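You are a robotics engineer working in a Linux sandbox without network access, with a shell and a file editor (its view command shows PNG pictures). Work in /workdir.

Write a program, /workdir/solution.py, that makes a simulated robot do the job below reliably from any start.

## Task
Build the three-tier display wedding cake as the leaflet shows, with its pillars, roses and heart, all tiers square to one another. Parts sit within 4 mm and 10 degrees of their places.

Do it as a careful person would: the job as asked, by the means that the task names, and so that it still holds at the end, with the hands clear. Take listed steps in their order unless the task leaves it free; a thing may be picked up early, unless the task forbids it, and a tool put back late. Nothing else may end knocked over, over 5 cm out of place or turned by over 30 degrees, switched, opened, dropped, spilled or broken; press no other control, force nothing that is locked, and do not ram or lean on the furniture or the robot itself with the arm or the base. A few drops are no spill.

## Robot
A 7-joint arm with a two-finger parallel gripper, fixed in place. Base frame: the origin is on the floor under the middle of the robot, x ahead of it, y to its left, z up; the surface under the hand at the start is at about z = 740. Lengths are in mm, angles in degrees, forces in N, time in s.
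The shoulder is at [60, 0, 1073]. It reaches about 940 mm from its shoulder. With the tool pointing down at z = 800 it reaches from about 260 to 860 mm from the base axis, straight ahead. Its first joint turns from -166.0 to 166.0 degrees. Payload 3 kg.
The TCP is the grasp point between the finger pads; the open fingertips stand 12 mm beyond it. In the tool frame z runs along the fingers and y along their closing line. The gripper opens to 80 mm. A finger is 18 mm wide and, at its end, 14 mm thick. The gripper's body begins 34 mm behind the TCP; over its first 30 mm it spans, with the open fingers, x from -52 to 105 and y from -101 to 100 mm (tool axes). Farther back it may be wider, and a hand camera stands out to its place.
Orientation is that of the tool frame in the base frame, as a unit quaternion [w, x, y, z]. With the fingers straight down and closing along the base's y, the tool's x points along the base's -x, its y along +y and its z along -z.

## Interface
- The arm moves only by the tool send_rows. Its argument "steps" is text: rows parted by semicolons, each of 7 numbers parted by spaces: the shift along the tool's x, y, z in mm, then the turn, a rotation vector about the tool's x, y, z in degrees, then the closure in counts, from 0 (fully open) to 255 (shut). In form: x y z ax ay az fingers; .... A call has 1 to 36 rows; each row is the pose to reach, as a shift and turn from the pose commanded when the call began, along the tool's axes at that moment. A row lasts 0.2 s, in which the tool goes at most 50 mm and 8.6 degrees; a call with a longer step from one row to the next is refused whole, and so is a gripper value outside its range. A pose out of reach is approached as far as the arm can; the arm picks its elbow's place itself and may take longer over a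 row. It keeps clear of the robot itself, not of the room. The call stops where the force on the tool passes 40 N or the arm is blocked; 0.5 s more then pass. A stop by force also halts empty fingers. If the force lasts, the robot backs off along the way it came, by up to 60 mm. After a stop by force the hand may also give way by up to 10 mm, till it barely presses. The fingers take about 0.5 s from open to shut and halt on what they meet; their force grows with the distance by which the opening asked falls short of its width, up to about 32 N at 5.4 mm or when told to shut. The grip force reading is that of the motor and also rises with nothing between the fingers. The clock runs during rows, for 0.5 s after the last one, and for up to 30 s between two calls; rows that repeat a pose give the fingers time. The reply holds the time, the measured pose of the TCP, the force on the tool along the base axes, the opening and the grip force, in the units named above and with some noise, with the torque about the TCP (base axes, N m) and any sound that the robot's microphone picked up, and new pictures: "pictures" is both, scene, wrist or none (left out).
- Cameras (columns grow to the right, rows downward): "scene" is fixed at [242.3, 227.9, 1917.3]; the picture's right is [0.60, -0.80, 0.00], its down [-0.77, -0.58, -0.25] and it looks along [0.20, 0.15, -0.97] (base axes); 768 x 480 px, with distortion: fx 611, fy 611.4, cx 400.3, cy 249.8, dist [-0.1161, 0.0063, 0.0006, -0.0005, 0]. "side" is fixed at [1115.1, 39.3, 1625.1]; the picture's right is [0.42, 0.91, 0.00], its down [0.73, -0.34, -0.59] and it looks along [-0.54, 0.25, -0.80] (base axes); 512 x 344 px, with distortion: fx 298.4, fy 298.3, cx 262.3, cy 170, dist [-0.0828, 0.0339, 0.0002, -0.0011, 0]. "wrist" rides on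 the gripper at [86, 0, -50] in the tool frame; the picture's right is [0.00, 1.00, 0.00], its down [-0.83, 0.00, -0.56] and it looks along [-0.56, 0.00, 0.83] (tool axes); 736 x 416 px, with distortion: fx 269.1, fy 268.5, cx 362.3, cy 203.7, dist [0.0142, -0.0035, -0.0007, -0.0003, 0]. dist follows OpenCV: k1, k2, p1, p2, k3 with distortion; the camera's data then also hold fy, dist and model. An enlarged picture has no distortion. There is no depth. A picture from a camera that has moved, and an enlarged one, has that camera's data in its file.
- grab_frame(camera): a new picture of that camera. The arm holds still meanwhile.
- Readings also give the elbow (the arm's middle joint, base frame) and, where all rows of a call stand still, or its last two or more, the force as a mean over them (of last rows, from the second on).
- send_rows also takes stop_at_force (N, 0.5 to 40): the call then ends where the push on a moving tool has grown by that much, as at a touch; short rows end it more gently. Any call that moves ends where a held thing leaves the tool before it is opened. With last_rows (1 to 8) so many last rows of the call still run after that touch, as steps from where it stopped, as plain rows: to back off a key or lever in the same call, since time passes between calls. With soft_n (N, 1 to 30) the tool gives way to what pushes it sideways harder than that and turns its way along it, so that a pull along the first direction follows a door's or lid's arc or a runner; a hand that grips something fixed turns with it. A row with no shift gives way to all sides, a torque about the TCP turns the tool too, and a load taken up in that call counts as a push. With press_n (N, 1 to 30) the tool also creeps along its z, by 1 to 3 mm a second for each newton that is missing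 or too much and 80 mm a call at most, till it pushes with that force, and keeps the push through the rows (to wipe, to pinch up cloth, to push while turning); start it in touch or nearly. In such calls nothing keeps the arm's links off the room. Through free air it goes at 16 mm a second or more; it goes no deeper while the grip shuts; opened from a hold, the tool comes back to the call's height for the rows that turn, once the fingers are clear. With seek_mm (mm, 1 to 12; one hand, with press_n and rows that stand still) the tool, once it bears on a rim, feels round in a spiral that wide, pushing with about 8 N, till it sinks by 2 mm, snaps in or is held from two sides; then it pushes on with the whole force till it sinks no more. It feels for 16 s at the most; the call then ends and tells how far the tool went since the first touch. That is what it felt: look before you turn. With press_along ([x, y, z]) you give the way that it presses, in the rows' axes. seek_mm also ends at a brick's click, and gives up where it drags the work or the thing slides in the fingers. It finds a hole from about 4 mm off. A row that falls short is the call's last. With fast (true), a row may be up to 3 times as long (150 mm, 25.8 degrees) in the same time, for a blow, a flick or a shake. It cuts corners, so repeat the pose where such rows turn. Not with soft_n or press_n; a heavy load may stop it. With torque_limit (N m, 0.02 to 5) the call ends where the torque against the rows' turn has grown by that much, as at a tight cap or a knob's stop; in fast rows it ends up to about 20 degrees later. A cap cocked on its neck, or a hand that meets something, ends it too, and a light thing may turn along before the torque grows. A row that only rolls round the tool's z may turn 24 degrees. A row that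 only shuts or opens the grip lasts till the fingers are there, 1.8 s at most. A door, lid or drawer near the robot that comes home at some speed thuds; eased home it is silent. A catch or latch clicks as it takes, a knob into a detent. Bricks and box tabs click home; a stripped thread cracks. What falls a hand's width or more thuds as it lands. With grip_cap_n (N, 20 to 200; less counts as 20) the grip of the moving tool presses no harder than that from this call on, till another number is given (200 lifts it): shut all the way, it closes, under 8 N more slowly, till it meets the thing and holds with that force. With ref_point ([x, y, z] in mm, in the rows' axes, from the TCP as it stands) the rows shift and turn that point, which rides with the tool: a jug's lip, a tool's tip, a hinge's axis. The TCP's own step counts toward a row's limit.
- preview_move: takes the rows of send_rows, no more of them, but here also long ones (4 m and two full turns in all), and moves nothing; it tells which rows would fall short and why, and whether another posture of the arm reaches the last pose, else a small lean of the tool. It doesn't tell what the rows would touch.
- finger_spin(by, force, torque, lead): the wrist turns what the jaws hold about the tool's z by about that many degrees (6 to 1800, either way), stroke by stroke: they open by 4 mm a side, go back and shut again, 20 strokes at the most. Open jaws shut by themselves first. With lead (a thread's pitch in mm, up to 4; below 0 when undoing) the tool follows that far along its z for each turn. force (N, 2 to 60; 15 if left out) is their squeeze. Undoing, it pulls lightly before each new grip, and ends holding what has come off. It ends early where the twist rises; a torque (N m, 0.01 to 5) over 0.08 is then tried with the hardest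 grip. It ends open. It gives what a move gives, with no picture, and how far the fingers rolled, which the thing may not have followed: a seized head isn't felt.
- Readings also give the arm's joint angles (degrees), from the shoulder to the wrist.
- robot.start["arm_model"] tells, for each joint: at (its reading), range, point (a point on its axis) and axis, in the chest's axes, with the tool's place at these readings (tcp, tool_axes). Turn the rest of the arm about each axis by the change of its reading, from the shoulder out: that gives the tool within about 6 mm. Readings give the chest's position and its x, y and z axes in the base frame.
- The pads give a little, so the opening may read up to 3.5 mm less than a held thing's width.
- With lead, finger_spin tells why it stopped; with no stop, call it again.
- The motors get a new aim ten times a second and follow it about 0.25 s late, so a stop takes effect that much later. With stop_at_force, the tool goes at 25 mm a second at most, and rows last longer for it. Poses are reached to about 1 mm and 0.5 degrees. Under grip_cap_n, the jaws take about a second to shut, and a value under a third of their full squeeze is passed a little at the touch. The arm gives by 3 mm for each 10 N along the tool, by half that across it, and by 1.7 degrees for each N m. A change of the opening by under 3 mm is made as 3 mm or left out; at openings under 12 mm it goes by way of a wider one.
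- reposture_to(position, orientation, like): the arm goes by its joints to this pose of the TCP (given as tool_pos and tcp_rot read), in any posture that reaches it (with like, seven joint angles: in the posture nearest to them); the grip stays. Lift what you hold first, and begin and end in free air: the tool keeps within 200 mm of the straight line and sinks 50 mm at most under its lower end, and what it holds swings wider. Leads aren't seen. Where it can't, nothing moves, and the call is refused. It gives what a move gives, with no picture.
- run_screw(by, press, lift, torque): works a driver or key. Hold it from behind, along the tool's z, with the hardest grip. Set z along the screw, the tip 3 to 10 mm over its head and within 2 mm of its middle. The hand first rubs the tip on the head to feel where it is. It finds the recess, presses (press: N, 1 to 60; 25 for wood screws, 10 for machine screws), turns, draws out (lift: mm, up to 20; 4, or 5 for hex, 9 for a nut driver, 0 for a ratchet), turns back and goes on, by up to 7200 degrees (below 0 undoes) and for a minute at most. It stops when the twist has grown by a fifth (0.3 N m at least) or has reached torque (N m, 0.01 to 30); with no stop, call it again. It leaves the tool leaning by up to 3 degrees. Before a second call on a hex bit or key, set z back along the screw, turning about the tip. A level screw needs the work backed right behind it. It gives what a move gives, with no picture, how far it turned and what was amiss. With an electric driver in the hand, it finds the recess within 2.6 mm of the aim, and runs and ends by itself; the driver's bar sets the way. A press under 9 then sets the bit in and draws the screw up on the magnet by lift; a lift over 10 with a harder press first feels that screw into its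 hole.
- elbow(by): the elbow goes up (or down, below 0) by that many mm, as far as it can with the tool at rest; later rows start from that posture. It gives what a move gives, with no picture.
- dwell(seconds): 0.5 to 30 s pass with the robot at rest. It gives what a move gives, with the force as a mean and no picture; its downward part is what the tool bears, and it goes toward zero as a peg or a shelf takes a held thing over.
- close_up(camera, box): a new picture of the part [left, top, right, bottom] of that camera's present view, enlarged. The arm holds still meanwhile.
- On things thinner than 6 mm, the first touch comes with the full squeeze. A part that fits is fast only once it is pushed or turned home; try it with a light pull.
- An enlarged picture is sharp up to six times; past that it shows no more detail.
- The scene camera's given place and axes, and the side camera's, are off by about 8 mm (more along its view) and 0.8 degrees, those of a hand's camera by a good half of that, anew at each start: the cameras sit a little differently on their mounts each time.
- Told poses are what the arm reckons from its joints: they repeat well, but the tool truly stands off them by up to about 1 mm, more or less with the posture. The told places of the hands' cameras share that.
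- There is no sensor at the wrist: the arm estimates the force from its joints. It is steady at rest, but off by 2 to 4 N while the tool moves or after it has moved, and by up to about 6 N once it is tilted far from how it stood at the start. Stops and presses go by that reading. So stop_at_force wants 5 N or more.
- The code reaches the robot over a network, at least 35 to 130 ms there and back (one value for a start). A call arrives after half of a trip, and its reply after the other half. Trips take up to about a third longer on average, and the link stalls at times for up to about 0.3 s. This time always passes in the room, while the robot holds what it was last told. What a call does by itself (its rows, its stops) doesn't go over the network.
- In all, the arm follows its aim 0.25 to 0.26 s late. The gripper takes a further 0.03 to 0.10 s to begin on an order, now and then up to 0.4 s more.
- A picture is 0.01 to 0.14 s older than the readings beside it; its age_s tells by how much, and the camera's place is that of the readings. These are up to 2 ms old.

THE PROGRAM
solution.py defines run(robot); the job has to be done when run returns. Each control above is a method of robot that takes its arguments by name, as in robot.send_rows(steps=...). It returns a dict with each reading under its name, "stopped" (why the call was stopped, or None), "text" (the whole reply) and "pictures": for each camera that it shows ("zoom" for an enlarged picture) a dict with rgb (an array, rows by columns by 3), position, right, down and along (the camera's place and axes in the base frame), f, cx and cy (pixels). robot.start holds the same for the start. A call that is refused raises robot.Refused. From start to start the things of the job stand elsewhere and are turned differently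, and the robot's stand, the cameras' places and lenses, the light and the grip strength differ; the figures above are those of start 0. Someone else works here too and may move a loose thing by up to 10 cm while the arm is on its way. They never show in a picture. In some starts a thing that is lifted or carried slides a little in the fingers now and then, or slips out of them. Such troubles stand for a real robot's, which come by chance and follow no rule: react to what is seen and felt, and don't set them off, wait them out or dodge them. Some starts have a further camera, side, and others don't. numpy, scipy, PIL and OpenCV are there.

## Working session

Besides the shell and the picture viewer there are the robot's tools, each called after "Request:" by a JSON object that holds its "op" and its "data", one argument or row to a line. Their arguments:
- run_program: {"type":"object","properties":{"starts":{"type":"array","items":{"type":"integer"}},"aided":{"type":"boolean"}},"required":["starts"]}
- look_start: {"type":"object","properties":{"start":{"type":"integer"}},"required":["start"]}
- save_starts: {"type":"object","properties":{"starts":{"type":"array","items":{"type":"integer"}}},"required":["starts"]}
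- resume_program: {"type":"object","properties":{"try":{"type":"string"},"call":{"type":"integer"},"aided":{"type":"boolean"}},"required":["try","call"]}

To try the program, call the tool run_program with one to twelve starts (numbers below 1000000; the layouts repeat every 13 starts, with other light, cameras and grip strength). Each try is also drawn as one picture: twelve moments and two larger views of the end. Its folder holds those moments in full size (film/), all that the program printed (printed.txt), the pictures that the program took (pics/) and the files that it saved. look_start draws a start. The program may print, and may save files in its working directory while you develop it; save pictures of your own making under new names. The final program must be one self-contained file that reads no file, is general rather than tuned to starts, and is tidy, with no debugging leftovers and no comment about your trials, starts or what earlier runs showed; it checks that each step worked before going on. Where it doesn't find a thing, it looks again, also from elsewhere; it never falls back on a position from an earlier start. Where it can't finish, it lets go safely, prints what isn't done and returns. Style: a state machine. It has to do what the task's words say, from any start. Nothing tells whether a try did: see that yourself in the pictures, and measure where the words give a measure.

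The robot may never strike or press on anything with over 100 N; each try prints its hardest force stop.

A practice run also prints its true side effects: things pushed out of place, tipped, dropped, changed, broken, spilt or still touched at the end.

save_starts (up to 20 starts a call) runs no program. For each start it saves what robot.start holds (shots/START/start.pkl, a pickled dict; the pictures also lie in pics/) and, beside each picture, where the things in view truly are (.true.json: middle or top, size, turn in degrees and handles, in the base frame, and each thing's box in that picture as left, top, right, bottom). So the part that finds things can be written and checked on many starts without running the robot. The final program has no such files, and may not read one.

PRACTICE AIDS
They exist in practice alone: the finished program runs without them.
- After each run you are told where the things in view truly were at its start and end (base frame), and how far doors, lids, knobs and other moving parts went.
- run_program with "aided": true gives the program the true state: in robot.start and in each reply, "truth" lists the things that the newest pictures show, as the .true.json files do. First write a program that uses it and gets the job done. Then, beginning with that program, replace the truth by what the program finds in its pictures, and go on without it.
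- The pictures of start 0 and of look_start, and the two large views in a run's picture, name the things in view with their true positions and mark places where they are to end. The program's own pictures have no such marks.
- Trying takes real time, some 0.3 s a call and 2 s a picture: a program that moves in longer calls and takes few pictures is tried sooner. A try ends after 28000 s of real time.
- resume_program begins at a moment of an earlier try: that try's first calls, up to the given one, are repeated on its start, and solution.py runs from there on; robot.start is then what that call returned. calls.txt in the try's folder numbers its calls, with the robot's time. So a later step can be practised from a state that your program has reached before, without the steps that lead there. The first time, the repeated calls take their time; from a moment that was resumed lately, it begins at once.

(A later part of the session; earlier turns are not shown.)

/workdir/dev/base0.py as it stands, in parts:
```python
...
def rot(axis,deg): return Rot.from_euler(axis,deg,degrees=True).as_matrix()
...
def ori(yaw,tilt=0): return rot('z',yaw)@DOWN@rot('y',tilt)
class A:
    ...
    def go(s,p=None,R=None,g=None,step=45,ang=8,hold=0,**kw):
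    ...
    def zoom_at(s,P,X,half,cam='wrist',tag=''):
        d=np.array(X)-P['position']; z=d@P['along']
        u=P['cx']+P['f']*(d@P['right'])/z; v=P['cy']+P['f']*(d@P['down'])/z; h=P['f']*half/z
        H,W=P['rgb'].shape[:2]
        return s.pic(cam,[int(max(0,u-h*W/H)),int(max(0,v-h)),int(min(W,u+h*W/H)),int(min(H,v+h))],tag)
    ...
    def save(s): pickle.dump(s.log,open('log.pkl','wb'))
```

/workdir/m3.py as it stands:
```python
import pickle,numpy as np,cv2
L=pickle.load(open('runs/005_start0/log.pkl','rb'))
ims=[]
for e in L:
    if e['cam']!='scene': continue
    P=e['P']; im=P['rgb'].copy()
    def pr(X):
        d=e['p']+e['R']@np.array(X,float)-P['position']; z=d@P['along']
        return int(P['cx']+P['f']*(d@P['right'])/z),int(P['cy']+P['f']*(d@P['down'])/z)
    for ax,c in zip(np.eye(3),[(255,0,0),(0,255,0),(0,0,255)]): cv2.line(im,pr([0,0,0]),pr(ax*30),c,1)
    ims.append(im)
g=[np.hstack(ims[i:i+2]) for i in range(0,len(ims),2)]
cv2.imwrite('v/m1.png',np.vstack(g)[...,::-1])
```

View /workdir/v/m1.png

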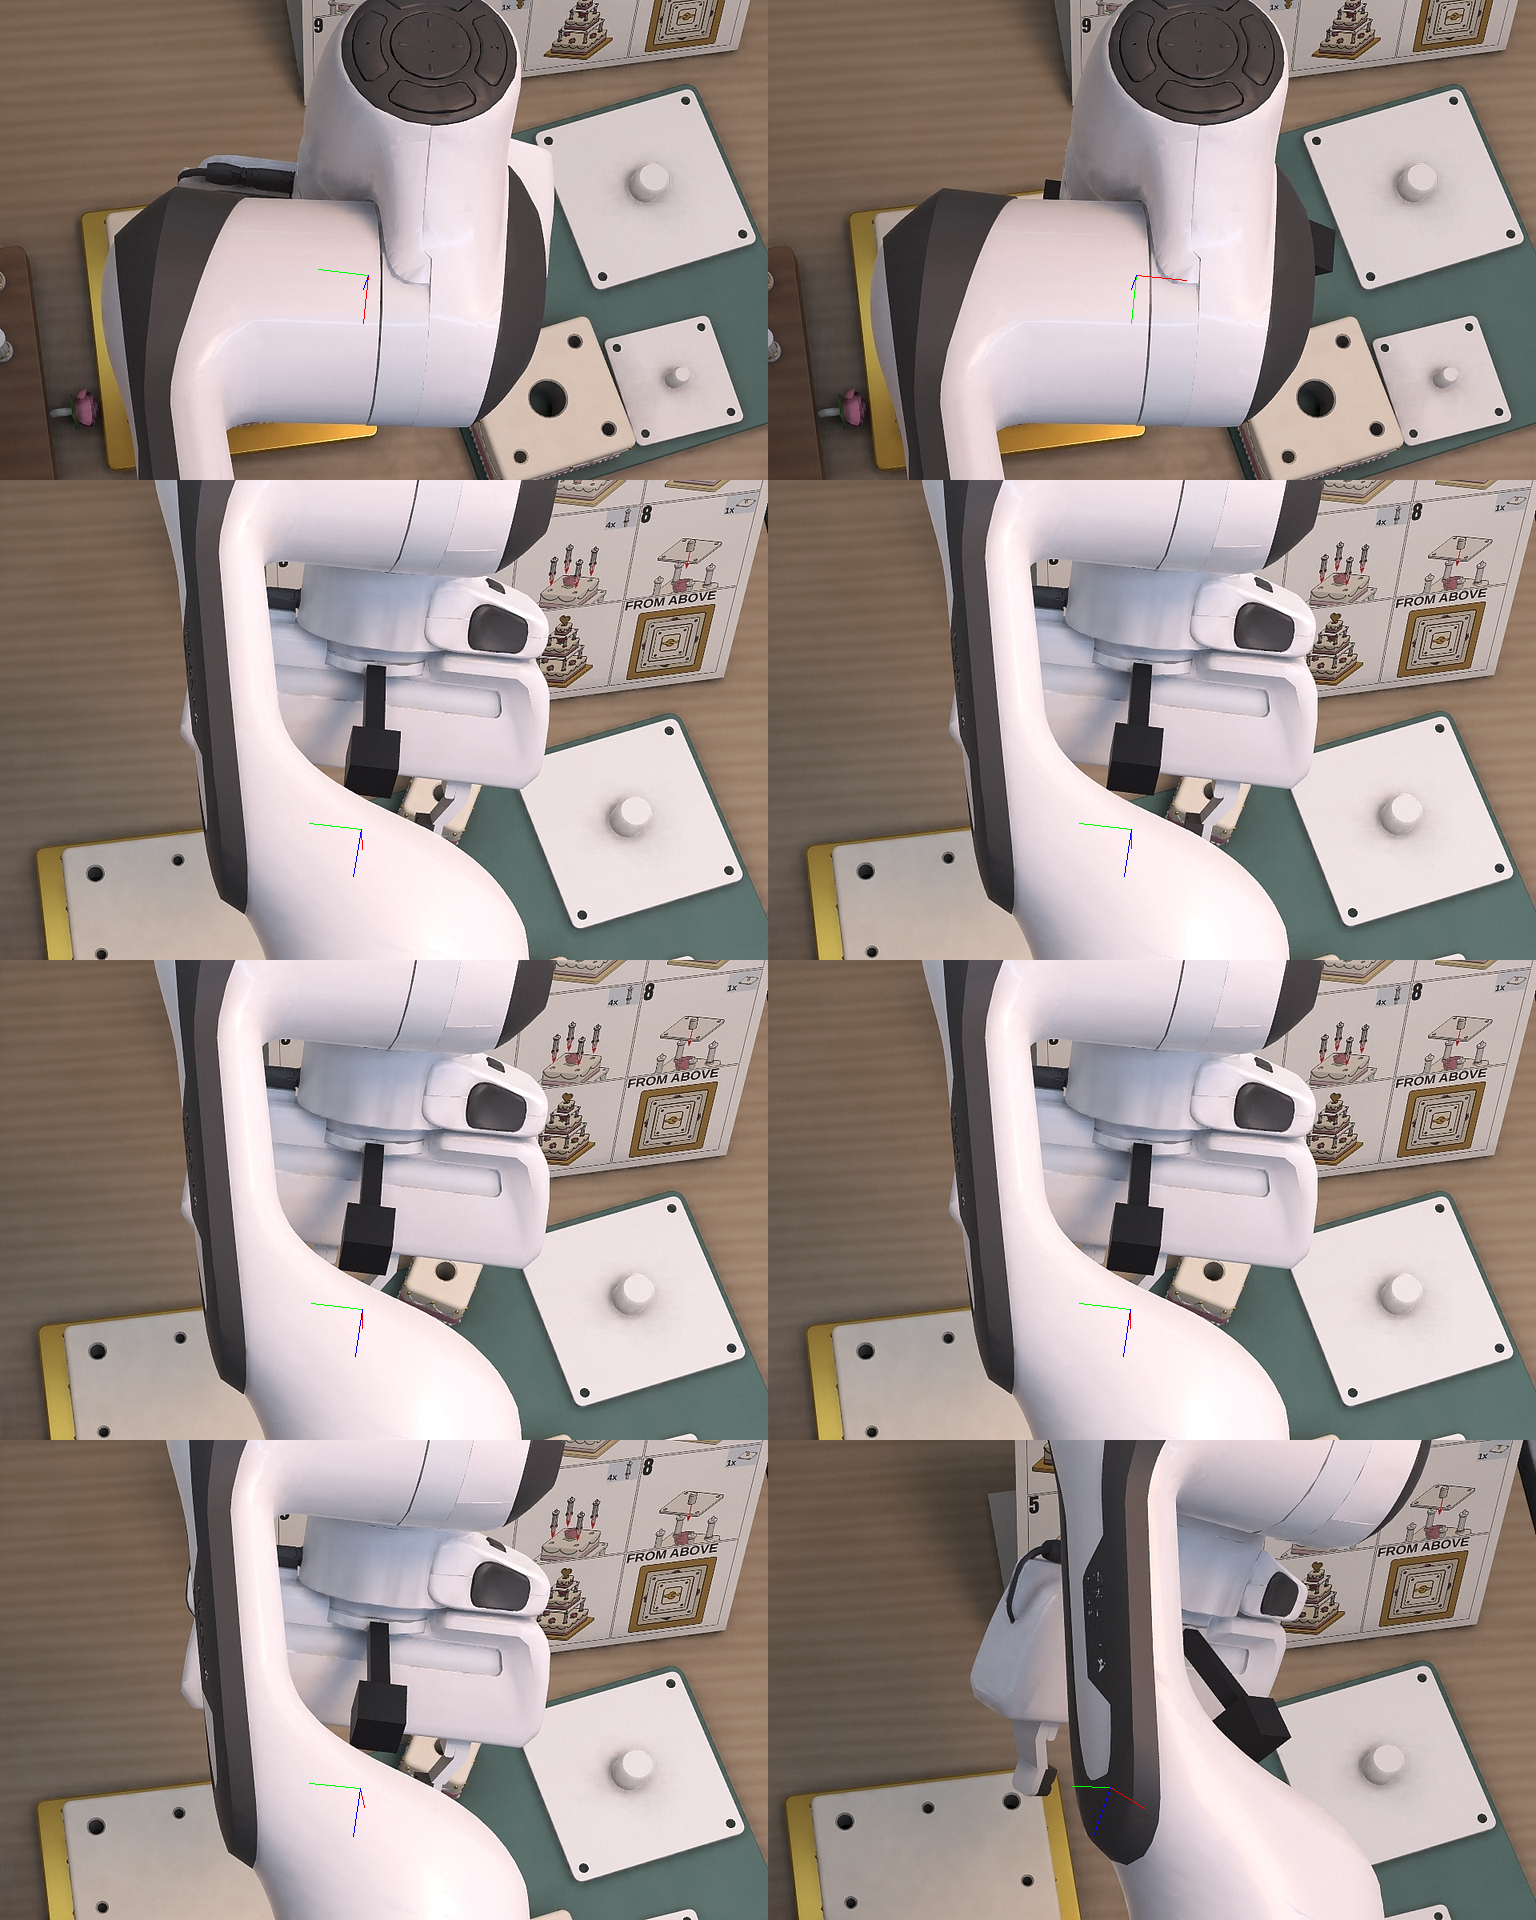

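```bash
cd /workdir; cat > dev/e3.py <<'E'
def run(robot):
    a=A(robot)
    S=robot.start['pictures']['scene']; D=robot.start['pictures']['side']
    def shots(tag):
        c=a.p-a.R[:,2]*70
        a.zoom_at(S,c,130,'scene',tag); a.zoom_at(D,c,130,'side',tag)
    a.go([480,300,1150],ori(30))
    R=ori(30,-105)
    a.go([560,400,1200],R); shots('camdown')
    a.go(R=R@rot('z',90)); shots('side')
    a.go(R=R,g=255); shots('camdown')
    a.go(R=R@rot('z',-90),g=0); shots('side')
    a.go(R=R@rot('z',-180)); shots('camup')
    a.go(g=255,hold=4); shots('camup')
    a.save()
E
cat dev/base0.py dev/e3.py > solution.py; sed -i 's/005_/006_/' m3.py
```

```text
(no output)
```

Request:
{"op": "run_program", "data": {
  "starts": [0],
  "aided": true
}}

```text
start 0: the program ran to its end; ended at 20 s after 19 calls; force stops 0; side effects: none; picture: runs/006_start0/film.png
truly, at the start (base frame, mm): bottom tier middle [491.0, 400.0, 777.0], turned -45.0 degrees; small sugar rose middle [51.0, 635.0, 761.0], turned 63.0 degrees; long pillar middle [251.0, 714.0, 795.0], turned -43.0 degrees; short pillar middle [207.0, 668.0, 790.0], turned -43.0 degrees; small sugar rose middle [345.0, 456.0, 756.0], turned -134.0 degrees; long pillar middle [297.0, 670.0, 795.0], turned -43.0 degrees; short pillar middle [253.0, 624.0, 790.0], turned -43.0 degrees; small sugar rose middle [212.0, 487.0, 773.0], turned -43.0 degrees; long pillar middle [344.0, 626.0, 795.0], turned -43.0 degrees; short pillar middle [300.0, 580.0, 790.0], turned -43.0 degrees; small sugar rose middle [348.0, 347.0, 754.0], turned 46.0 degrees; long pillar middle [390.0, 582.0, 795.0], turned -43.0 degrees; short pillar middle [346.0, 536.0, 790.0], turned -43.0 degrees; large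 separator plate middle [829.0, 172.0, 763.0], turned -35.0 degrees; middle tier middle [595.0, 135.0, 773.0], turned -35.0 degrees; large sugar rose middle [200.0, 586.0, 779.0], turned -43.0 degrees
truly, at the end (base frame, mm): bottom tier middle [491.0, 400.0, 777.0], turned -45.0 degrees; small sugar rose middle [51.0, 635.0, 761.0], turned 63.0 degrees; long pillar middle [251.0, 714.0, 795.0], turned -43.0 degrees; short pillar middle [207.0, 668.0, 790.0], turned -43.0 degrees; small sugar rose middle [345.0, 456.0, 756.0], turned -134.0 degrees; long pillar middle [297.0, 670.0, 795.0], turned -43.0 degrees; short pillar middle [253.0, 624.0, 790.0], turned -43.0 degrees; small sugar rose middle [212.0, 487.0, 773.0], turned -43.0 degrees; long pillar middle [344.0, 626.0, 795.0], turned -43.0 degrees; short pillar middle [300.0, 580.0, 790.0], turned -43.0 degrees; small sugar rose middle [348.0, 347.0, 754.0], turned 46.0 degrees; long pillar middle [390.0, 582.0, 795.0], turned -43.0 degrees; short pillar middle [346.0, 536.0, 790.0], turned -43.0 degrees; large separator plate middle [829.0, 172.0, 763.0], turned -35.0 degrees; middle tier middle [595.0, 135.0, 773.0], turned -35.0 degrees; large sugar rose middle [200.0, 586.0, 779.0], turned -43.0 degrees
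go [ 560.  400. 1200.] -> [ 552.3  392.4 1197.6] dR [-0.71 -9.4   0.17] F [-1.5, -3.8, -0.6] w 80.0 0.0 q [126.5, -48.9, -77.4, 132.5, -163.8, 53.0, 118.7] None t 7.2
```

```bash
cd /workdir; python3 m3.py
```

```text
(no output)
```

View /workdir/v/m1.png

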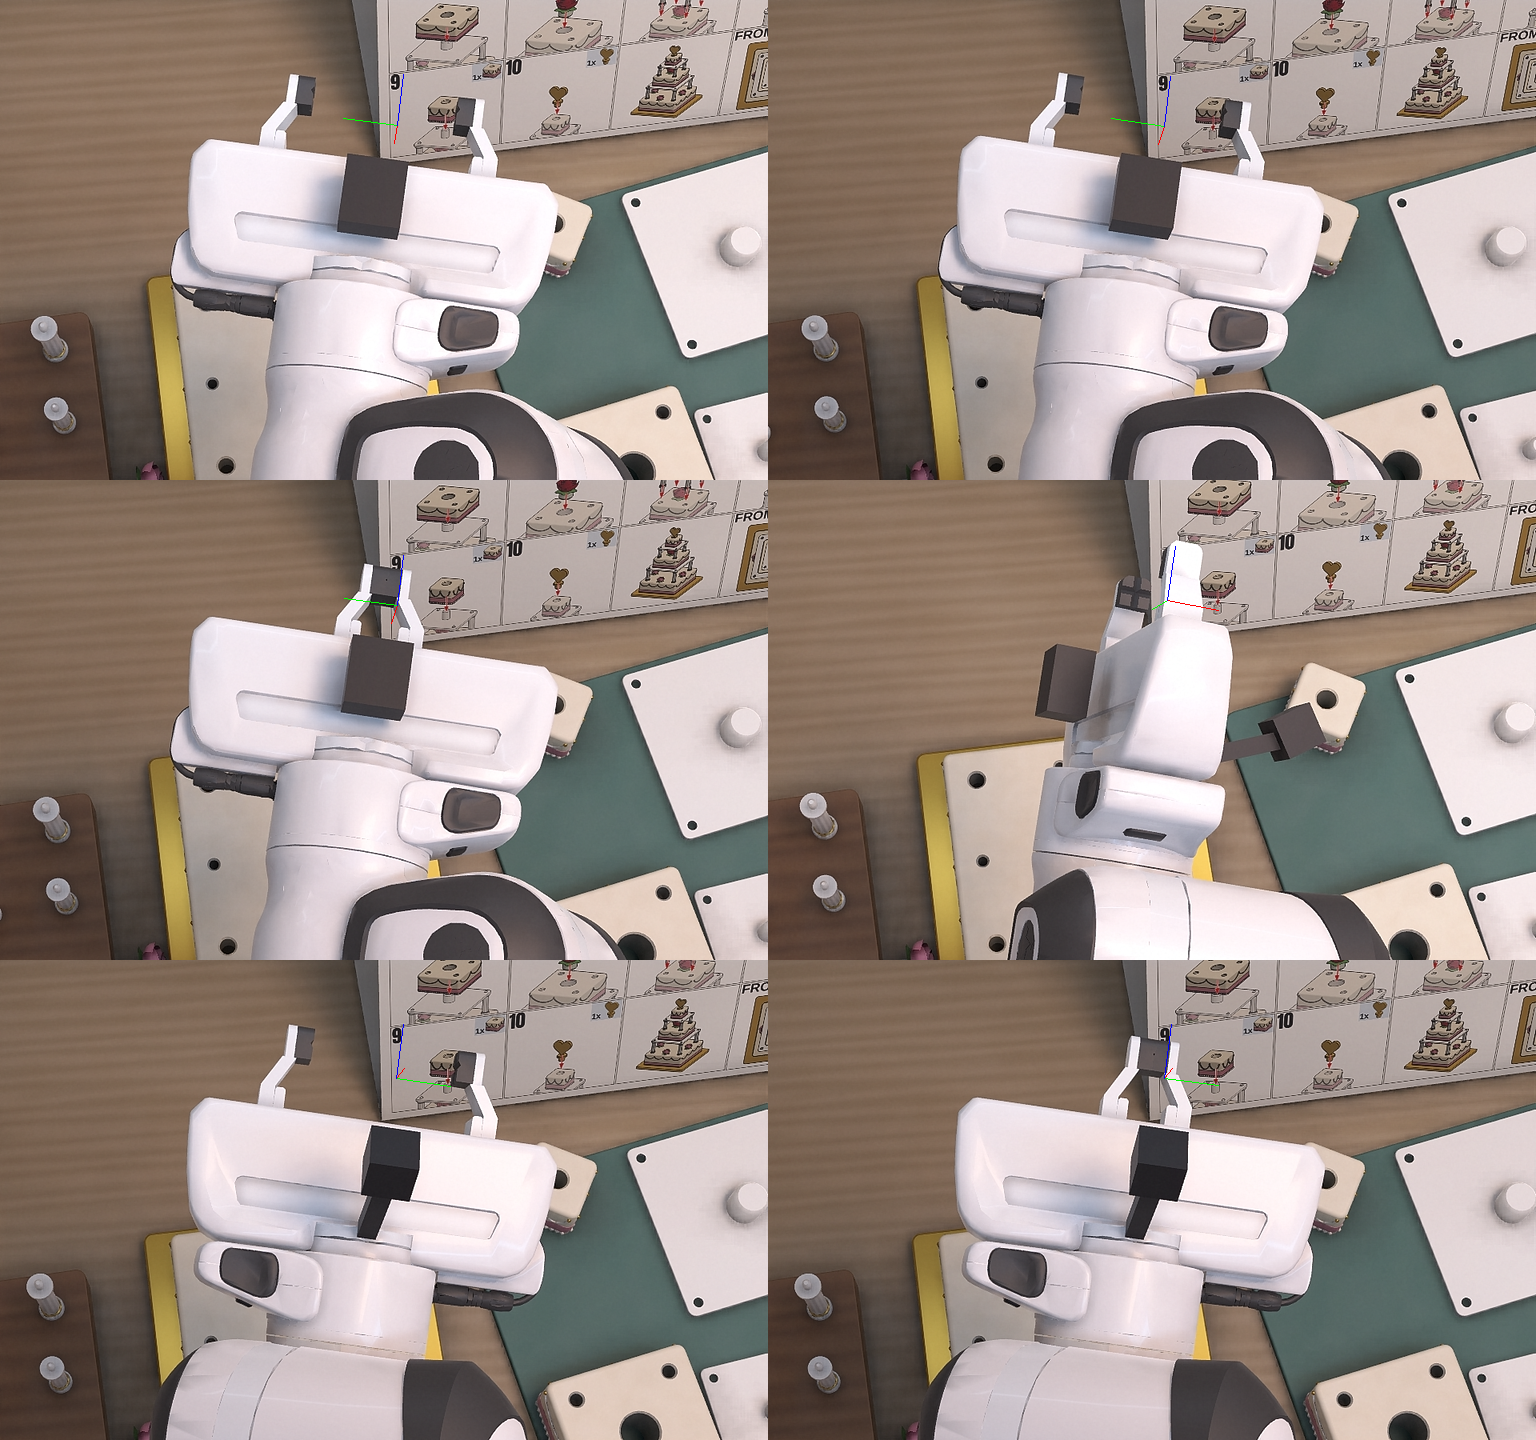

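```bash
cd /workdir; cat > cal0.py <<'E'
import pickle,numpy as np,cv2,sys
from scipy.spatial.transform import Rotation as Rot
from scipy.optimize import least_squares
from scipy.ndimage import map_coordinates
np.set_printoptions(precision=2,suppress=True,linewidth=160)
def cam(P,c=np.zeros(6)):
    R=np.array([P['right'],P['down'],P['along']]).T
    return np.array(P['position'])+R@c[:3], R@Rot.from_rotvec(c[3:],degrees=True).as_matrix()
def proj(P,X,c=np.zeros(6)):
    o,R=cam(P,c); d=(np.array(X)-o)@R; xy=d[...,:2]/d[...,2:]
    if 'dist' in P:
        k1,k2,p1,p2,k3=P['dist']; r2=(xy**2).sum(-1,keepdims=True); x,y=xy[...,:1],xy[...,1:]
        xy=xy*(1+k1*r2+k2*r2**2)+np.concatenate([2*p1*x*y+p2*(r2+2*x*x),p1*(r2+2*y*y)+2*p2*x*y],-1)
    return xy*[P['f'],P.get('fy',P['f'])]+[P['cx'],P['cy']]
def back(P,uv,z,c=np.zeros(6)):
    o,R=cam(P,c); uv=np.array(uv,float).reshape(-1,2)
    K=np.array([[P['f'],0,P['cx']],[0,P.get('fy',P['f']),P['cy']],[0,0,1]])
    xy=cv2.undistortPoints(uv[:,None],K,np.array(P.get('dist',[0]*5),float))[:,0]
    d=np.c_[xy,np.ones(len(xy))]@R.T
    return o+d*((z-o[2])/d[:,2:])
def hole(P,X,r,z):
    # outer rim of the chamfer
    g=P['rgb'].astype(float).mean(2); X=np.array(X,float)
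    gx,gy=np.meshgrid(np.arange(-14,14.1,.25),np.arange(-14,14.1,.25)); pts=X+np.stack([gx,gy,0*gx],-1)
    uv=proj(P,pts); im=map_coordinates(g,[uv[...,1],uv[...,0]],order=1,cval=np.nan)
    if np.isnan(im).any(): return None
    m=(im<0.8*np.median(im)).astype(np.uint8); n,l,st,ce=cv2.connectedComponentsWithStats(m)
    if n<2: return None
    k=1+np.argmin(np.linalg.norm(ce[1:]-56,axis=1)+1000*(st[1:,4]<300))
    if st[k,4]>4500 or st[k,4]<300: return None
    X=X+np.r_[(ce[k]-56)*.25,0]
    for it in range(2):
        a=np.linspace(0,2*np.pi,48,endpoint=False); D=np.c_[np.cos(a),np.sin(a),0*a]; rr=np.arange(r-3,r+3,.05)
        uv=proj(P,X+D[:,None]*rr[:,None]); pr=map_coordinates(g,[uv[...,1],uv[...,0]],order=1)
        top=np.median(pr[:,-20:],1); e=[]
        for p,t in zip(pr,top):
            i=np.where(p<t*0.88)[0]; e.append(rr[i[-1]] if len(i) else r)
        E=X+D*np.array(e)[:,None]
        s=least_squares(lambda q:np.linalg.norm(E[:,:2]-q[:2],axis=1)-q[2],[*X[:2],r],loss='soft_l1',f_scale=.1)
        X=np.r_[s.x[:2],z]
    return proj(P,X),s.x[2]
def calib(L,tag='cakez',verbose=True):
    T=[t for t in L[-1]['T'] if t['name']=='bottom tier'][0] if 'T' in L[-1] else dict(centre=[491,400,777],yaw=-45)
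    def pat(x,y,z,yaw,a,b):
        H=np.array([[a,a,0],[-a,a,0],[-a,-a,0],[a,-a,0],[b,0,0],[0,b,0],[-b,0,0],[0,-b,0]],float)
        return H@Rot.from_euler('z',yaw,degrees=True).as_matrix().T+[x,y,z]
    x0=[*T['centre'][:2],814,T['yaw'],70,72]; H=pat(*x0); obs=[];rad=[[],[]]
    for e in L:
        if e['tag']==tag:
            for i,h in enumerate(H):
                r=hole(e['P'],h,7.5 if i<4 else 5.3,814)
                if r: obs.append((e['P'],i,r[0])); rad[i//4].append(r[1])
    def res(q):
        H=pat(*q[:4],*q[10:12]) if len(q)>10 else pat(*q[:4],70,72)
        return np.concatenate([(proj(P,H[i],q[4:10])-uv)*230/P['f'] for P,i,uv in obs])
    s=least_squares(res,x0[:4]+[0]*6+x0[4:],loss='soft_l1',f_scale=.5)
    if verbose: print(len(obs),'cake',s.x[:4],'true',T['centre'],T['yaw'],'cam',s.x[4:10],'ab',s.x[10:],'rms',np.sqrt((s.fun**2).mean()).round(2),'rad',np.median(rad[0]).round(2),np.median(rad[1]).round(2))
    s=least_squares(res,x0[:4]+[0]*6,loss='soft_l1',f_scale=.5)
    if verbose: print('      fixed',s.x[:4],'cam',s.x[4:10],'rms',np.sqrt((s.fun**2).mean()).round(2))
    return s.x
if __name__=='__main__':
  for s in (0,1,4,6,7,11,12):
    L=pickle.load(open(f'runs/004_start{s}/log.pkl','rb')); print(s); calib(L); calib(L,'cake')
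E
python3 cal0.py
```

```text
0
39 cake [492.68 400.03 813.73 -45.08] true [491.0, 400.0, 777.0] -45.0 cam [ 0.48 -1.33  4.2  -0.39  0.5   0.27] ab [70.86 73.97] rms 0.24 rad 8.2 5.74
      fixed [492.68 400.06 813.6  -45.  ] cam [ 0.39 -0.7   7.95 -0.22  0.52  0.2 ] rms 0.51
40 cake [492.67 399.97 813.37 -45.12] true [491.0, 400.0, 777.0] -45.0 cam [ 0.57 -1.53  5.71 -0.44  0.51  0.31] ab [70.45 73.56] rms 0.22 rad 8.25 5.78
      fixed [492.67 399.99 813.26 -45.09] cam [ 0.61 -0.93  8.04 -0.28  0.5   0.28] rms 0.51
1
39 cake [491.32 315.25 812.87 -45.94] true [491.0, 314.0, 777.0] -46.0 cam [ 1.98  2.54  4.22 -0.28  0.39  0.05] ab [66.87 69.83] rms 0.17 rad 7.63 5.33
      fixed [491.39 315.26 813.02 -46.07] cam [ 2.35  3.07 -5.58 -0.2   0.31  0.16] rms 0.47
40 cake [491.38 315.19 812.8  -46.05] true [491.0, 314.0, 777.0] -46.0 cam [ 1.81  2.56  4.1  -0.32  0.45  0.13] ab [66.89 69.84] rms 0.16 rad 7.3 5.25
      fixed [491.42 315.19 812.93 -46.07] cam [ 1.93  3.14 -5.8  -0.23  0.44  0.14] rms 0.47
4
39 cake [563.6  481.34 816.96 -40.28] true [563.0, 482.0, 777.0] -45.0 cam [ 7.95 17.9   2.19  2.26 -1.04 -4.69] ab [68.42 71.24] rms 3.87 rad 7.66 5.38
      fixed [563.62 481.32 817.79 -39.66] cam [ 7.74 20.9  -2.78  2.83 -0.9  -5.25] rms 3.82
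40 cake [563.63 481.24 816.84 -40.41] true [563.0, 482.0, 777.0] -45.0 cam [ 7.32 17.53  2.13  2.11 -0.9  -4.55] ab [68.41 71.19] rms 3.9 rad 7.58 5.32
      fixed [563.61 481.2  817.47 -39.88] cam [ 6.93 20.24 -2.94  2.62 -0.72 -4.99] rms 3.88
6
38 cake [359.7  469.35 813.19 -47.73] true [359.0, 471.0, 777.0] -48.0 cam [  0.28   2.66 -17.73   0.05  -0.09   0.04] ab [71.92 75.09] rms 0.33 rad 7.57 5.29
      fixed [359.71 469.37 813.11 -47.56] cam [ 0.01  3.27 -9.88  0.21 -0.02 -0.11] rms 0.53
40 cake [359.67 469.28 813.01 -47.93] true [359.0, 471.0, 777.0] -48.0 cam [  1.04   2.19 -19.11  -0.09  -0.22   0.21] ab [72.36 75.53] rms 0.34 rad 7.53 5.33
      fixed [359.66 469.28 813.   -47.81] cam [  0.76   2.79 -10.02   0.07  -0.16   0.1 ] rms 0.52
7
39 cake [457.16 435.27 813.66 -44.95] true [456.0, 435.0, 777.0] -45.0 cam [ 0.05 -1.46  6.65 -0.12 -0.39  0.26] ab [67.51 70.5 ] rms 0.19 rad 7.97 5.57
      fixed [457.21 435.3  813.61 -45.04] cam [ 0.17 -1.08 -0.68 -0.02 -0.43  0.34] rms 0.49
40 cake [457.15 435.22 813.44 -45.01] true [456.0, 435.0, 777.0] -45.0 cam [ 0.   -1.71  6.77 -0.2  -0.35  0.31] ab [67.49 70.49] rms 0.15 rad 7.97 5.66
      fixed [457.16 435.25 813.36 -45.06] cam [ 0.12 -1.26 -0.73 -0.08 -0.38  0.36] rms 0.47
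11
39 cake [484.05 416.75 813.58 -46.43] true [483.0, 416.0, 777.0] -46.0 cam [-4.56 -2.76  3.1  -0.01 -0.19 -0.29] ab [69.41 72.48] rms 0.2 rad 8.07 5.66
      fixed [484.1  416.76 813.63 -46.51] cam [-4.47 -2.15  2.01  0.12 -0.22 -0.21] rms 0.49
40 cake [484.06 416.72 813.39 -46.57] true [483.0, 416.0, 777.0] -46.0 cam [-4.41 -2.86  2.86 -0.06 -0.19 -0.16] ab [69.49 72.55] rms 0.17 rad 8.08 5.74
      fixed [484.07 416.71 813.44 -46.63] cam [-4.32 -2.29  1.92  0.07 -0.22 -0.11] rms 0.47
12
39 cake [518.95 408.79 814.4   44.7 ] true [519.0, 408.0, 777.0] 45.0 cam [ -4.87   0.82 -13.43   0.21  -0.04   0.1 ] ab [71.07 74.08] rms 0.13 rad 7.67 5.37
      fixed [518.98 408.77 814.39  44.62] cam [-4.74  1.48 -8.84  0.35 -0.06  0.18] rms 0.39
40 cake [518.95 408.72 814.25  44.79] true [519.0, 408.0, 777.0] 45.0 cam [ -5.13   0.54 -12.78   0.12   0.05   0.04] ab [70.86 73.93] rms 0.14 rad 7.71 5.45
      fixed [518.96 408.7  814.25  44.74] cam [-4.98  1.24 -8.96  0.28  0.04  0.09] rms 0.42
```

```bash
cd /workdir; cat > t.py <<'E'
from cal0 import *
L=pickle.load(open('runs/004_start4/log.pkl','rb'))
ims=[]
for e in L:
    if e['tag']=='cake':
        im=e['P']['rgb'].copy()
        H=np.array([[69,69,0],[-69,69,0],[-69,-69,0],[69,-69,0]])@Rot.from_euler('z',-45,degrees=True).as_matrix().T+[563,482,814]
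        for u in proj(e['P'],H): cv2.circle(im,tuple(map(int,u)),3,(255,0,0),-1)
        ims.append(cv2.resize(im,None,fx=.6,fy=.6)); print(e['p'],e['q'],e['P']['position'],e['P']['age_s'])
cv2.imwrite('v/m1.png',np.vstack([np.hstack(ims[:3]),np.hstack(ims[3:]+ims[:1])])[...,::-1])
E
python3 t.py
```

```text
[ 488.6  505.5 1108.1] [51.7, 54.9, -9.5, 25.8, 9.1, 124.7, 3.1] [ 447.5  463.1 1189.6] 0.05
[548.  492.9 959.9] [65.5, 36.5, -28.8, 86.7, 29.0, 66.0, 63.2] [ 484.6  537.9 1022.8] 0.032
[497.1 416.3 950.7] [66.5, 13.9, -22.6, 126.0, 11.7, 26.3, -9.8] [428.9 346.  973.9] 0.051
[573.2 466.5 959.4] [54.7, 33.4, -12.8, 88.3, -3.0, 60.8, -79.3] [ 619.3  401.2 1022. ] 0.051
[605.  493.  954.1] [40.0, 40.1, 2.9, 77.0, -2.1, 62.6, -151.9] [ 691.5  515.5 1002.9] 0.037
```

View /workdir/v/m1.png

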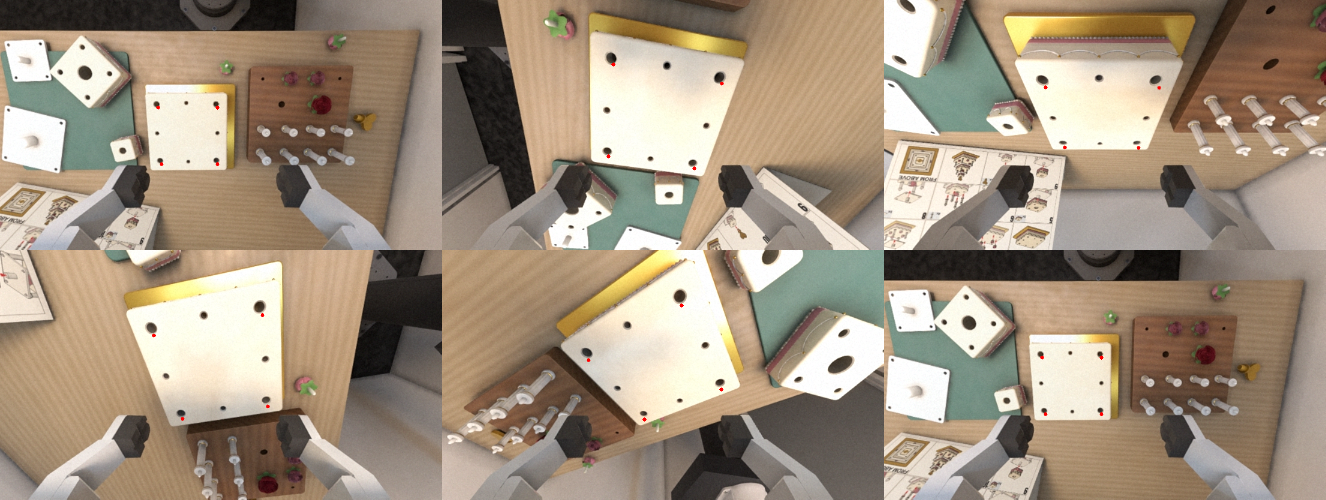

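```bash
cd /workdir; cat > t.py <<'E'
from cal0 import *
L=pickle.load(open('runs/004_start4/log.pkl','rb'))
H=np.array([[69,69,0],[-69,69,0],[-69,-69,0],[69,-69,0],[72,0,0],[0,72,0],[-72,0,0],[0,-72,0]])@Rot.from_euler('z',-45,degrees=True).as_matrix().T+[563,482,814]
for e in L:
    if e['tag']=='cake':
        o=[]
        for i,h in enumerate(H):
            r=hole(e['P'],h,7.5 if i<4 else 5.3,814)
            o.append((back(e['P'],r[0],814)[0]-h)[:2] if r else [np.nan]*2)
        print(np.array(o).ravel().round(1)); 
        P=e['P']; print('  cam in tool',e['R'].T@(P['position']-e['p']),e['R'].T@P['along'],e['R'].T@P['right'])
E
python3 t.py
```

```text
[-3.8 -9.1 -3.8 -9.9 -2.7 -9.6 -3.  -8.9 -3.3 -8.8 -3.8 -9.5 -3.3 -9.7 -2.9 -9.3]
  cam in tool [ 88.09  -1.1  -48.66] [-0.56  0.    0.83] [ 0.  1. -0.]
[-10.9   3.3  -9.2   1.1  -7.1   2.1  -8.6   4.7  -9.8   4.  -10.1   2.   -8.1   1.7  -7.8   3.5]
  cam in tool [ 87.54  -0.1  -48.36] [-0.56  0.    0.83] [ 0.  1. -0.]
[  8.5   8.6   6.8   8.9  -2.2 -13.1  -6.1  -8.2  -8.5 -10.2   5.7   5.8  -4.5 -14.9  -4.1 -10.3]
  cam in tool [ 88.38  -1.2  -48.16] [-0.56 -0.    0.83] [-0.  1.  0.]
[ 7.3 -6.5  8.9 -8.6 11.5 -7.8  9.5 -5.1  8.3 -5.8  8.  -7.7 -8.3  8.1 10.3 -6.1]
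  cam in tool [ 89.42  -0.47 -48.08] [-0.56  0.    0.83] [ 0.  1. -0.]
[ 8.4  5.4 10.6  2.8 15.   4.9 11.5  7.9  9.9  6.7  9.4  4.1 12.2  3.9 -7.9 -7.9]
  cam in tool [ 89.68   0.69 -48.24] [-0.56 -0.    0.83] [0. 1. 0.]
```

```bash
cd /workdir; cat > t.py <<'E'
from cal0 import *
for s in (0,1,4,6,7,11,12):
    L=[e for e in pickle.load(open(f'runs/004_start{s}/log.pkl','rb')) if e.get('cam')=='wrist']
    A=np.vstack([np.c_[e['R'],np.eye(3)] for e in L]); b=np.concatenate([e['P']['position']-e['p'] for e in L])
    x=np.linalg.lstsq(A,b,rcond=None)[0]; r=(A@x-b).reshape(-1,3)
    Rs=[Rot.from_matrix(e['R'].T@np.array([e['P']['right'],e['P']['down'],e['P']['along']]).T) for e in L]
    m=Rot.concatenate(Rs).mean()
    print(s,'c',x[:3],'b',x[3:],'res',np.abs(r).max(0),r.std(0),'rot',m.as_euler('xyz',degrees=True),np.max([(m.inv()*q).magnitude() for q in Rs])*57.3)
    if s==4:
        for e,q in zip(L,r): print('   ',e['tag'],e['p'],q)
E
python3 t.py
```

```text
0 c [ 86.1   -0.06 -50.47] b [-0.06  0.92 -0.51] res [0.84 0.67 1.27] [0.28 0.22 0.34] rot [-34.24   0.01  89.97] 0.3305916775258953
1 c [ 86.35  -0.12 -50.76] b [-0.11  1.25 -1.01] res [1.87 1.63 1.91] [0.43 0.34 0.42] rot [-34.24  -0.05  89.9 ] 1.2863643142955494
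4 c [ 88.55  -0.1  -48.8 ] b [ 1.07 -0.52 -0.58] res [0.86 0.4  0.26] [0.29 0.17 0.12] rot [-34.23  -0.01  89.99] 0.14627692948173823
    over [ 688.9  239.3 1125.6] [-0.03  0.04 -0.08]
    over [ 541.7  445.6 1126.4] [0.17 0.06 0.02]
    over [ 478.4  507.6 1125.1] [0.27 0.16 0.22]
    cake [ 488.6  505.5 1108.1] [ 0.11 -0.07 -0.26]
    cakez [ 488.6  505.5 1108.1] [ 0.11 -0.07 -0.26]
    cake [548.  492.9 959.9] [0.32 0.01 0.04]
    cakez [548.  492.9 959.9] [0.32 0.01 0.04]
    cake [497.1 416.3 950.7] [ 0.05  0.02 -0.  ]
    cakez [497.1 416.3 950.7] [ 0.05  0.02 -0.  ]
    cake [573.2 466.5 959.4] [ 0.21  0.08 -0.01]
    cakez [573.2 466.5 959.4] [ 0.21  0.08 -0.01]
    cake [605.  493.  954.1] [-0.23 -0.05 -0.03]
    cakez [605.  493.  954.1] [-0.23 -0.05 -0.03]
    rack [385.9 626.2 992.1] [ 0.11 -0.11  0.11]
    rackz [385.9 626.2 992.1] [ 0.11 -0.11  0.01]
    rose [165.1 611.  914.6] [-0.43 -0.01  0.17]
    rose [ 95.6 575.9 909.2] [-0.12 -0.4  -0.12]
    rose [138.8 541.4 909.7] [-0.01  0.06 -0.07]
    rose [403.6 458.3 916.2] [-0.86  0.36  0.22]
    rose [334.9 422.4 908.8] [-0.52 -0.07 -0.05]
    rose [378.7 386.5 909.5] [ 0.31 -0.29  0.05]
    mat [ 630.   399.9 1042.9] [0.07 0.37 0.06]
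6 c [ 86.16   0.04 -50.42] b [ 0.55 -1.04 -0.48] res [0.41 0.86 0.59] [0.17 0.23 0.24] rot [-34.25  -0.07  89.98] 0.2274985170588124
7 c [ 86.2    0.06 -50.14] b [ 1.15  0.05 -0.24] res [0.54 0.73 0.52] [0.23 0.26 0.24] rot [-34.27  -0.05  89.95] 0.29816204685587905
11 c [ 86.14   0.09 -49.98] b [ 0.96  0.79 -0.08] res [0.82 0.74 0.51] [0.26 0.3  0.26] rot [-34.32   0.02  90.01] 0.33302823575465473
12 c [ 86.05   0.15 -50.41] b [-1.13  0.15 -0.5 ] res [3.02 0.79 1.37] [0.67 0.27 0.38] rot [-34.29  -0.07  90.01] 1.6583084473179248
```

```bash
cd /workdir; cat > cal1.py <<'E'
from cal0 import *
def pat(x,y,z,yaw,a,b):
    H=np.array([[a,a,0],[-a,a,0],[-a,-a,0],[a,-a,0],[b,0,0],[0,b,0],[-b,0,0],[0,-b,0]],float)
    return H@Rot.from_euler('z',yaw,degrees=True).as_matrix().T+[x,y,z]
def corrected(P,c):
    o,R=cam(P,c); Q=dict(P); Q['position']=o; Q['right'],Q['down'],Q['along']=R.T; return Q
def calib2(L,x,tags=('cake','cakez','over','rack','mat'),free=True,verbose=True):
    for it in range(2):
        H=pat(*x[:4],*x[10:12]); obs=[]; rad=[[],[]]
        for e in L:
            if e['tag'] in tags:
                Q=corrected(e['P'],x[4:10])
                for i,h in enumerate(H):
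                    r=hole(Q,h,7.9 if i<4 else 5.5,x[2])
                    if r and np.linalg.norm(back(Q,r[0],x[2])[0]-h)<(9 if it==0 else 3): obs.append((e['P'],i,r[0],np.linalg.norm(Q['position']-h))); rad[i//4].append(r[1])
        def res(q):
            H=pat(*q[:4],*(q[10:12] if free else (69,72)))
            return np.concatenate([(proj(P,H[i],q[4:10])-uv)*d/P['f'] for P,i,uv,d in obs])
        s=least_squares(res,x,loss='cauchy',f_scale=.5); x=s.x
    if verbose: print(len(obs),'cake',x[:4],'cam',x[4:10],'ab',x[10:],'mad',np.median(abs(s.fun)).round(2),'rad',np.median(rad[0]).round(2),np.median(rad[1]).round(2))
    return x
if __name__=='__main__':
  out={}
  for s in (0,1,4,6,7,11,12):
    L=pickle.load(open(f'runs/004_start{s}/log.pkl','rb'))
    T=[t for t in L[-1]['T'] if t['name']=='bottom tier'][0]
    x=np.r_[T['centre'][:2],814,T['yaw'],np.zeros(6),69,72]
    if s==4: x[4:10]=[0,8,0,0,0,0]
    x=calib2(L,x); x[10:]=69,72; out[s]=calib2(L,x,free=False)
  pickle.dump(out,open('cal.pkl','wb'))
E
python3 cal1.py
```

```text
109 cake [492.62 400.04 813.44 -45.08] cam [ 1.2  -1.55  9.69 -0.44  0.34  0.21] ab [69.18 72.19] mad 0.14 rad 7.91 5.54
110 cake [492.6  400.01 813.42 -45.09] cam [ 1.22 -1.43  9.83 -0.41  0.34  0.22] ab [69. 72.] mad 0.2 rad 7.92 5.55
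111 cake [491.38 315.19 812.96 -46.1 ] cam [ 2.03  2.44 -3.64 -0.36  0.41  0.17] ab [69.1  72.13] mad 0.18 rad 7.71 5.46
111 cake [491.38 315.19 812.92 -46.09] cam [ 1.99  2.39 -3.37 -0.37  0.42  0.16] ab [69. 72.] mad 0.19 rad 7.71 5.46
116 cake [564.17 481.5  813.63 -44.85] cam [ 2.94  8.61  0.02 -0.09  0.04  0.09] ab [69.   72.04] mad 0.18 rad 7.87 5.5
116 cake [564.17 481.5  813.63 -44.85] cam [ 2.94  8.6   0.04 -0.09  0.04  0.09] ab [69. 72.] mad 0.18 rad 7.87 5.5
111 cake [359.61 469.42 812.91 -47.56] cam [ 1.52  2.72 -7.75  0.1  -0.36 -0.18] ab [69.08 72.07] mad 0.24 rad 7.9 5.55
111 cake [359.62 469.43 812.88 -47.55] cam [ 1.51  2.73 -7.59  0.1  -0.36 -0.19] ab [69. 72.] mad 0.23 rad 7.9 5.55
111 cake [457.15 435.25 813.62 -44.89] cam [-0.4  -1.65  1.33 -0.18 -0.27  0.21] ab [69.07 72.1 ] mad 0.13 rad 7.92 5.56
111 cake [457.15 435.24 813.61 -44.89] cam [-0.4  -1.59  1.4  -0.17 -0.26  0.21] ab [69. 72.] mad 0.15 rad 7.92 5.56
111 cake [484.03 416.74 813.52 -46.42] cam [-4.   -2.53  3.71  0.02 -0.3  -0.35] ab [69.2 72.2] mad 0.14 rad 7.92 5.58
112 cake [484.04 416.75 813.4  -46.41] cam [-4.03 -2.59  4.16  0.01 -0.29 -0.35] ab [69. 72.] mad 0.18 rad 7.93 5.58
112 cake [518.92 408.73 814.21  44.62] cam [-4.69  0.75 -7.15  0.19 -0.04  0.17] ab [69.21 72.16] mad 0.14 rad 7.9 5.57
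112 cake [518.91 408.73 814.14  44.61] cam [-4.52  0.64 -6.61  0.17 -0.07  0.17] ab [69. 72.] mad 0.16 rad 7.92 5.59
```

```bash
cd /workdir; cat > meas.py <<'E'
from cal1 import *
CAL=pickle.load(open('cal.pkl','rb'))
def load(run,s):
    L=pickle.load(open(f'runs/{run}/log.pkl','rb'))
    return [dict(e,P=corrected(e['P'],CAL[s][4:10])) if e.get('cam')=='wrist' else e for e in L]
def plane(P,o,ex,ey,hx,hy,res,grid=5):
    gx,gy=np.meshgrid(np.arange(-hx,hx,res),np.arange(hy,-hy,-res))
    uv=proj(P,np.array(o)+gx[...,None]*np.array(ex)+gy[...,None]*np.array(ey)).astype(np.float32)
    im=cv2.remap(P['rgb'],uv[...,0],uv[...,1],cv2.INTER_CUBIC)
    ov=im.copy()
    for x in np.arange(-(hx//grid)*grid,hx,grid):
        px=int(round((x+hx)/res)); cv2.line(ov,(px,0),(px,im.shape[0]),(0,255,255) if x else (255,0,0),1)
        if x%(2*grid)==0: cv2.putText(im,'%d'%x,(px+1,10),0,.35,(255,255,0),1)
    for y in np.arange(-(hy//grid)*grid,hy,grid):
        py=int(round((hy-y)/res)); cv2.line(ov,(0,py),(im.shape[1],py),(0,255,255) if y else (255,0,0),1)
        if y%(2*grid)==0: cv2.putText(im,'%d'%y,(1,py-1),0,.35,(255,255,0),1)
    return cv2.addWeighted(im,.75,ov,.25,0)
def side(P,X,hx,hy,res,grid=5):
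    d=np.array(X)-P['position']; ex=np.cross(d,[0,0,1]); ex/=np.linalg.norm(ex)
    return plane(P,X,ex,[0,0,1],hx,hy,res,grid)
def tri(Ps,uvs):
    A=np.zeros((3,3));b=np.zeros(3)
    for P,uv in zip(Ps,uvs):
        d=back(P,uv,700)[0]-P['position']; d/=np.linalg.norm(d); M=np.eye(3)-np.outer(d,d); A+=M; b+=M@P['position']
    return np.linalg.solve(A,b)
E
cat > t.py <<'E'
from meas import *
L=load('003_start0',0)
for i,e in enumerate(L): print(i,e['tag'],end='; ')
# indices: rack 8,15,22
print()
print('long tip',tri([L[9]['P'],L[23]['P']],[(304,355),(352,366)]))
print('short tip',tri([L[10]['P'],L[24]['P']],[(1029-736,315),(1068-736,349)]))
print('rack hole',tri([L[8]['P'],L[15]['P']],[(228,896-832),(985-736,907-832)]),tri([L[8]['P'],L[15]['P']],[(401,893-832),(1130-736,904-832)]),tri([L[8]['P'],L[15]['P']],[(488,891-832),(1202-736,902-832)]))
a=tri([L[9]['P'],L[23]['P']],[(304,355),(352,366)]); b=tri([L[10]['P'],L[24]['P']],[(1029-736,315),(1068-736,349)])
ims=[side(L[23]['P'],[*a[:2],812],20,45,.1),side(L[24]['P'],[*b[:2],812],20,45,.1)]
R=[e for e in load('004_start7',7) if e['tag']=='rose']
P=R[3]['P']; u=np.array([1,1,0])/2**.5; v=np.array([-1,1,0])/2**.5
ims.append(plane(P,[275,456,756.5],u,v,25,45,.1))
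cv2.imwrite('v/m1.png',np.hstack(ims)[...,::-1])
E
python3 t.py
```

```text
0 cake; 1 cake; 2 hole; 3 hole; 4 cake; 5 cake; 6 cake; 7 cake; 8 rack; 9 part; 10 part; 11 part; 12 part; 13 part; 14 part; 15 rack; 16 part; 17 part; 18 part; 19 part; 20 part; 21 part; 22 rack; 23 part; 24 part; 25 part; 26 part; 27 part; 28 part; 29 mat; 30 part; 31 part; 32 part; 33 part; 34 mat; 35 part; 36 part; 37 part; 38 part; 39 mat; 40 part; 41 part; 42 part; 43 part; 
long tip [391.41 583.16 843.12]
short tip [346.66 536.71 829.18]
rack hole [258.89 443.43 770.97] [165.95 532.04 770.88] [119.5  576.31 771.35]
```

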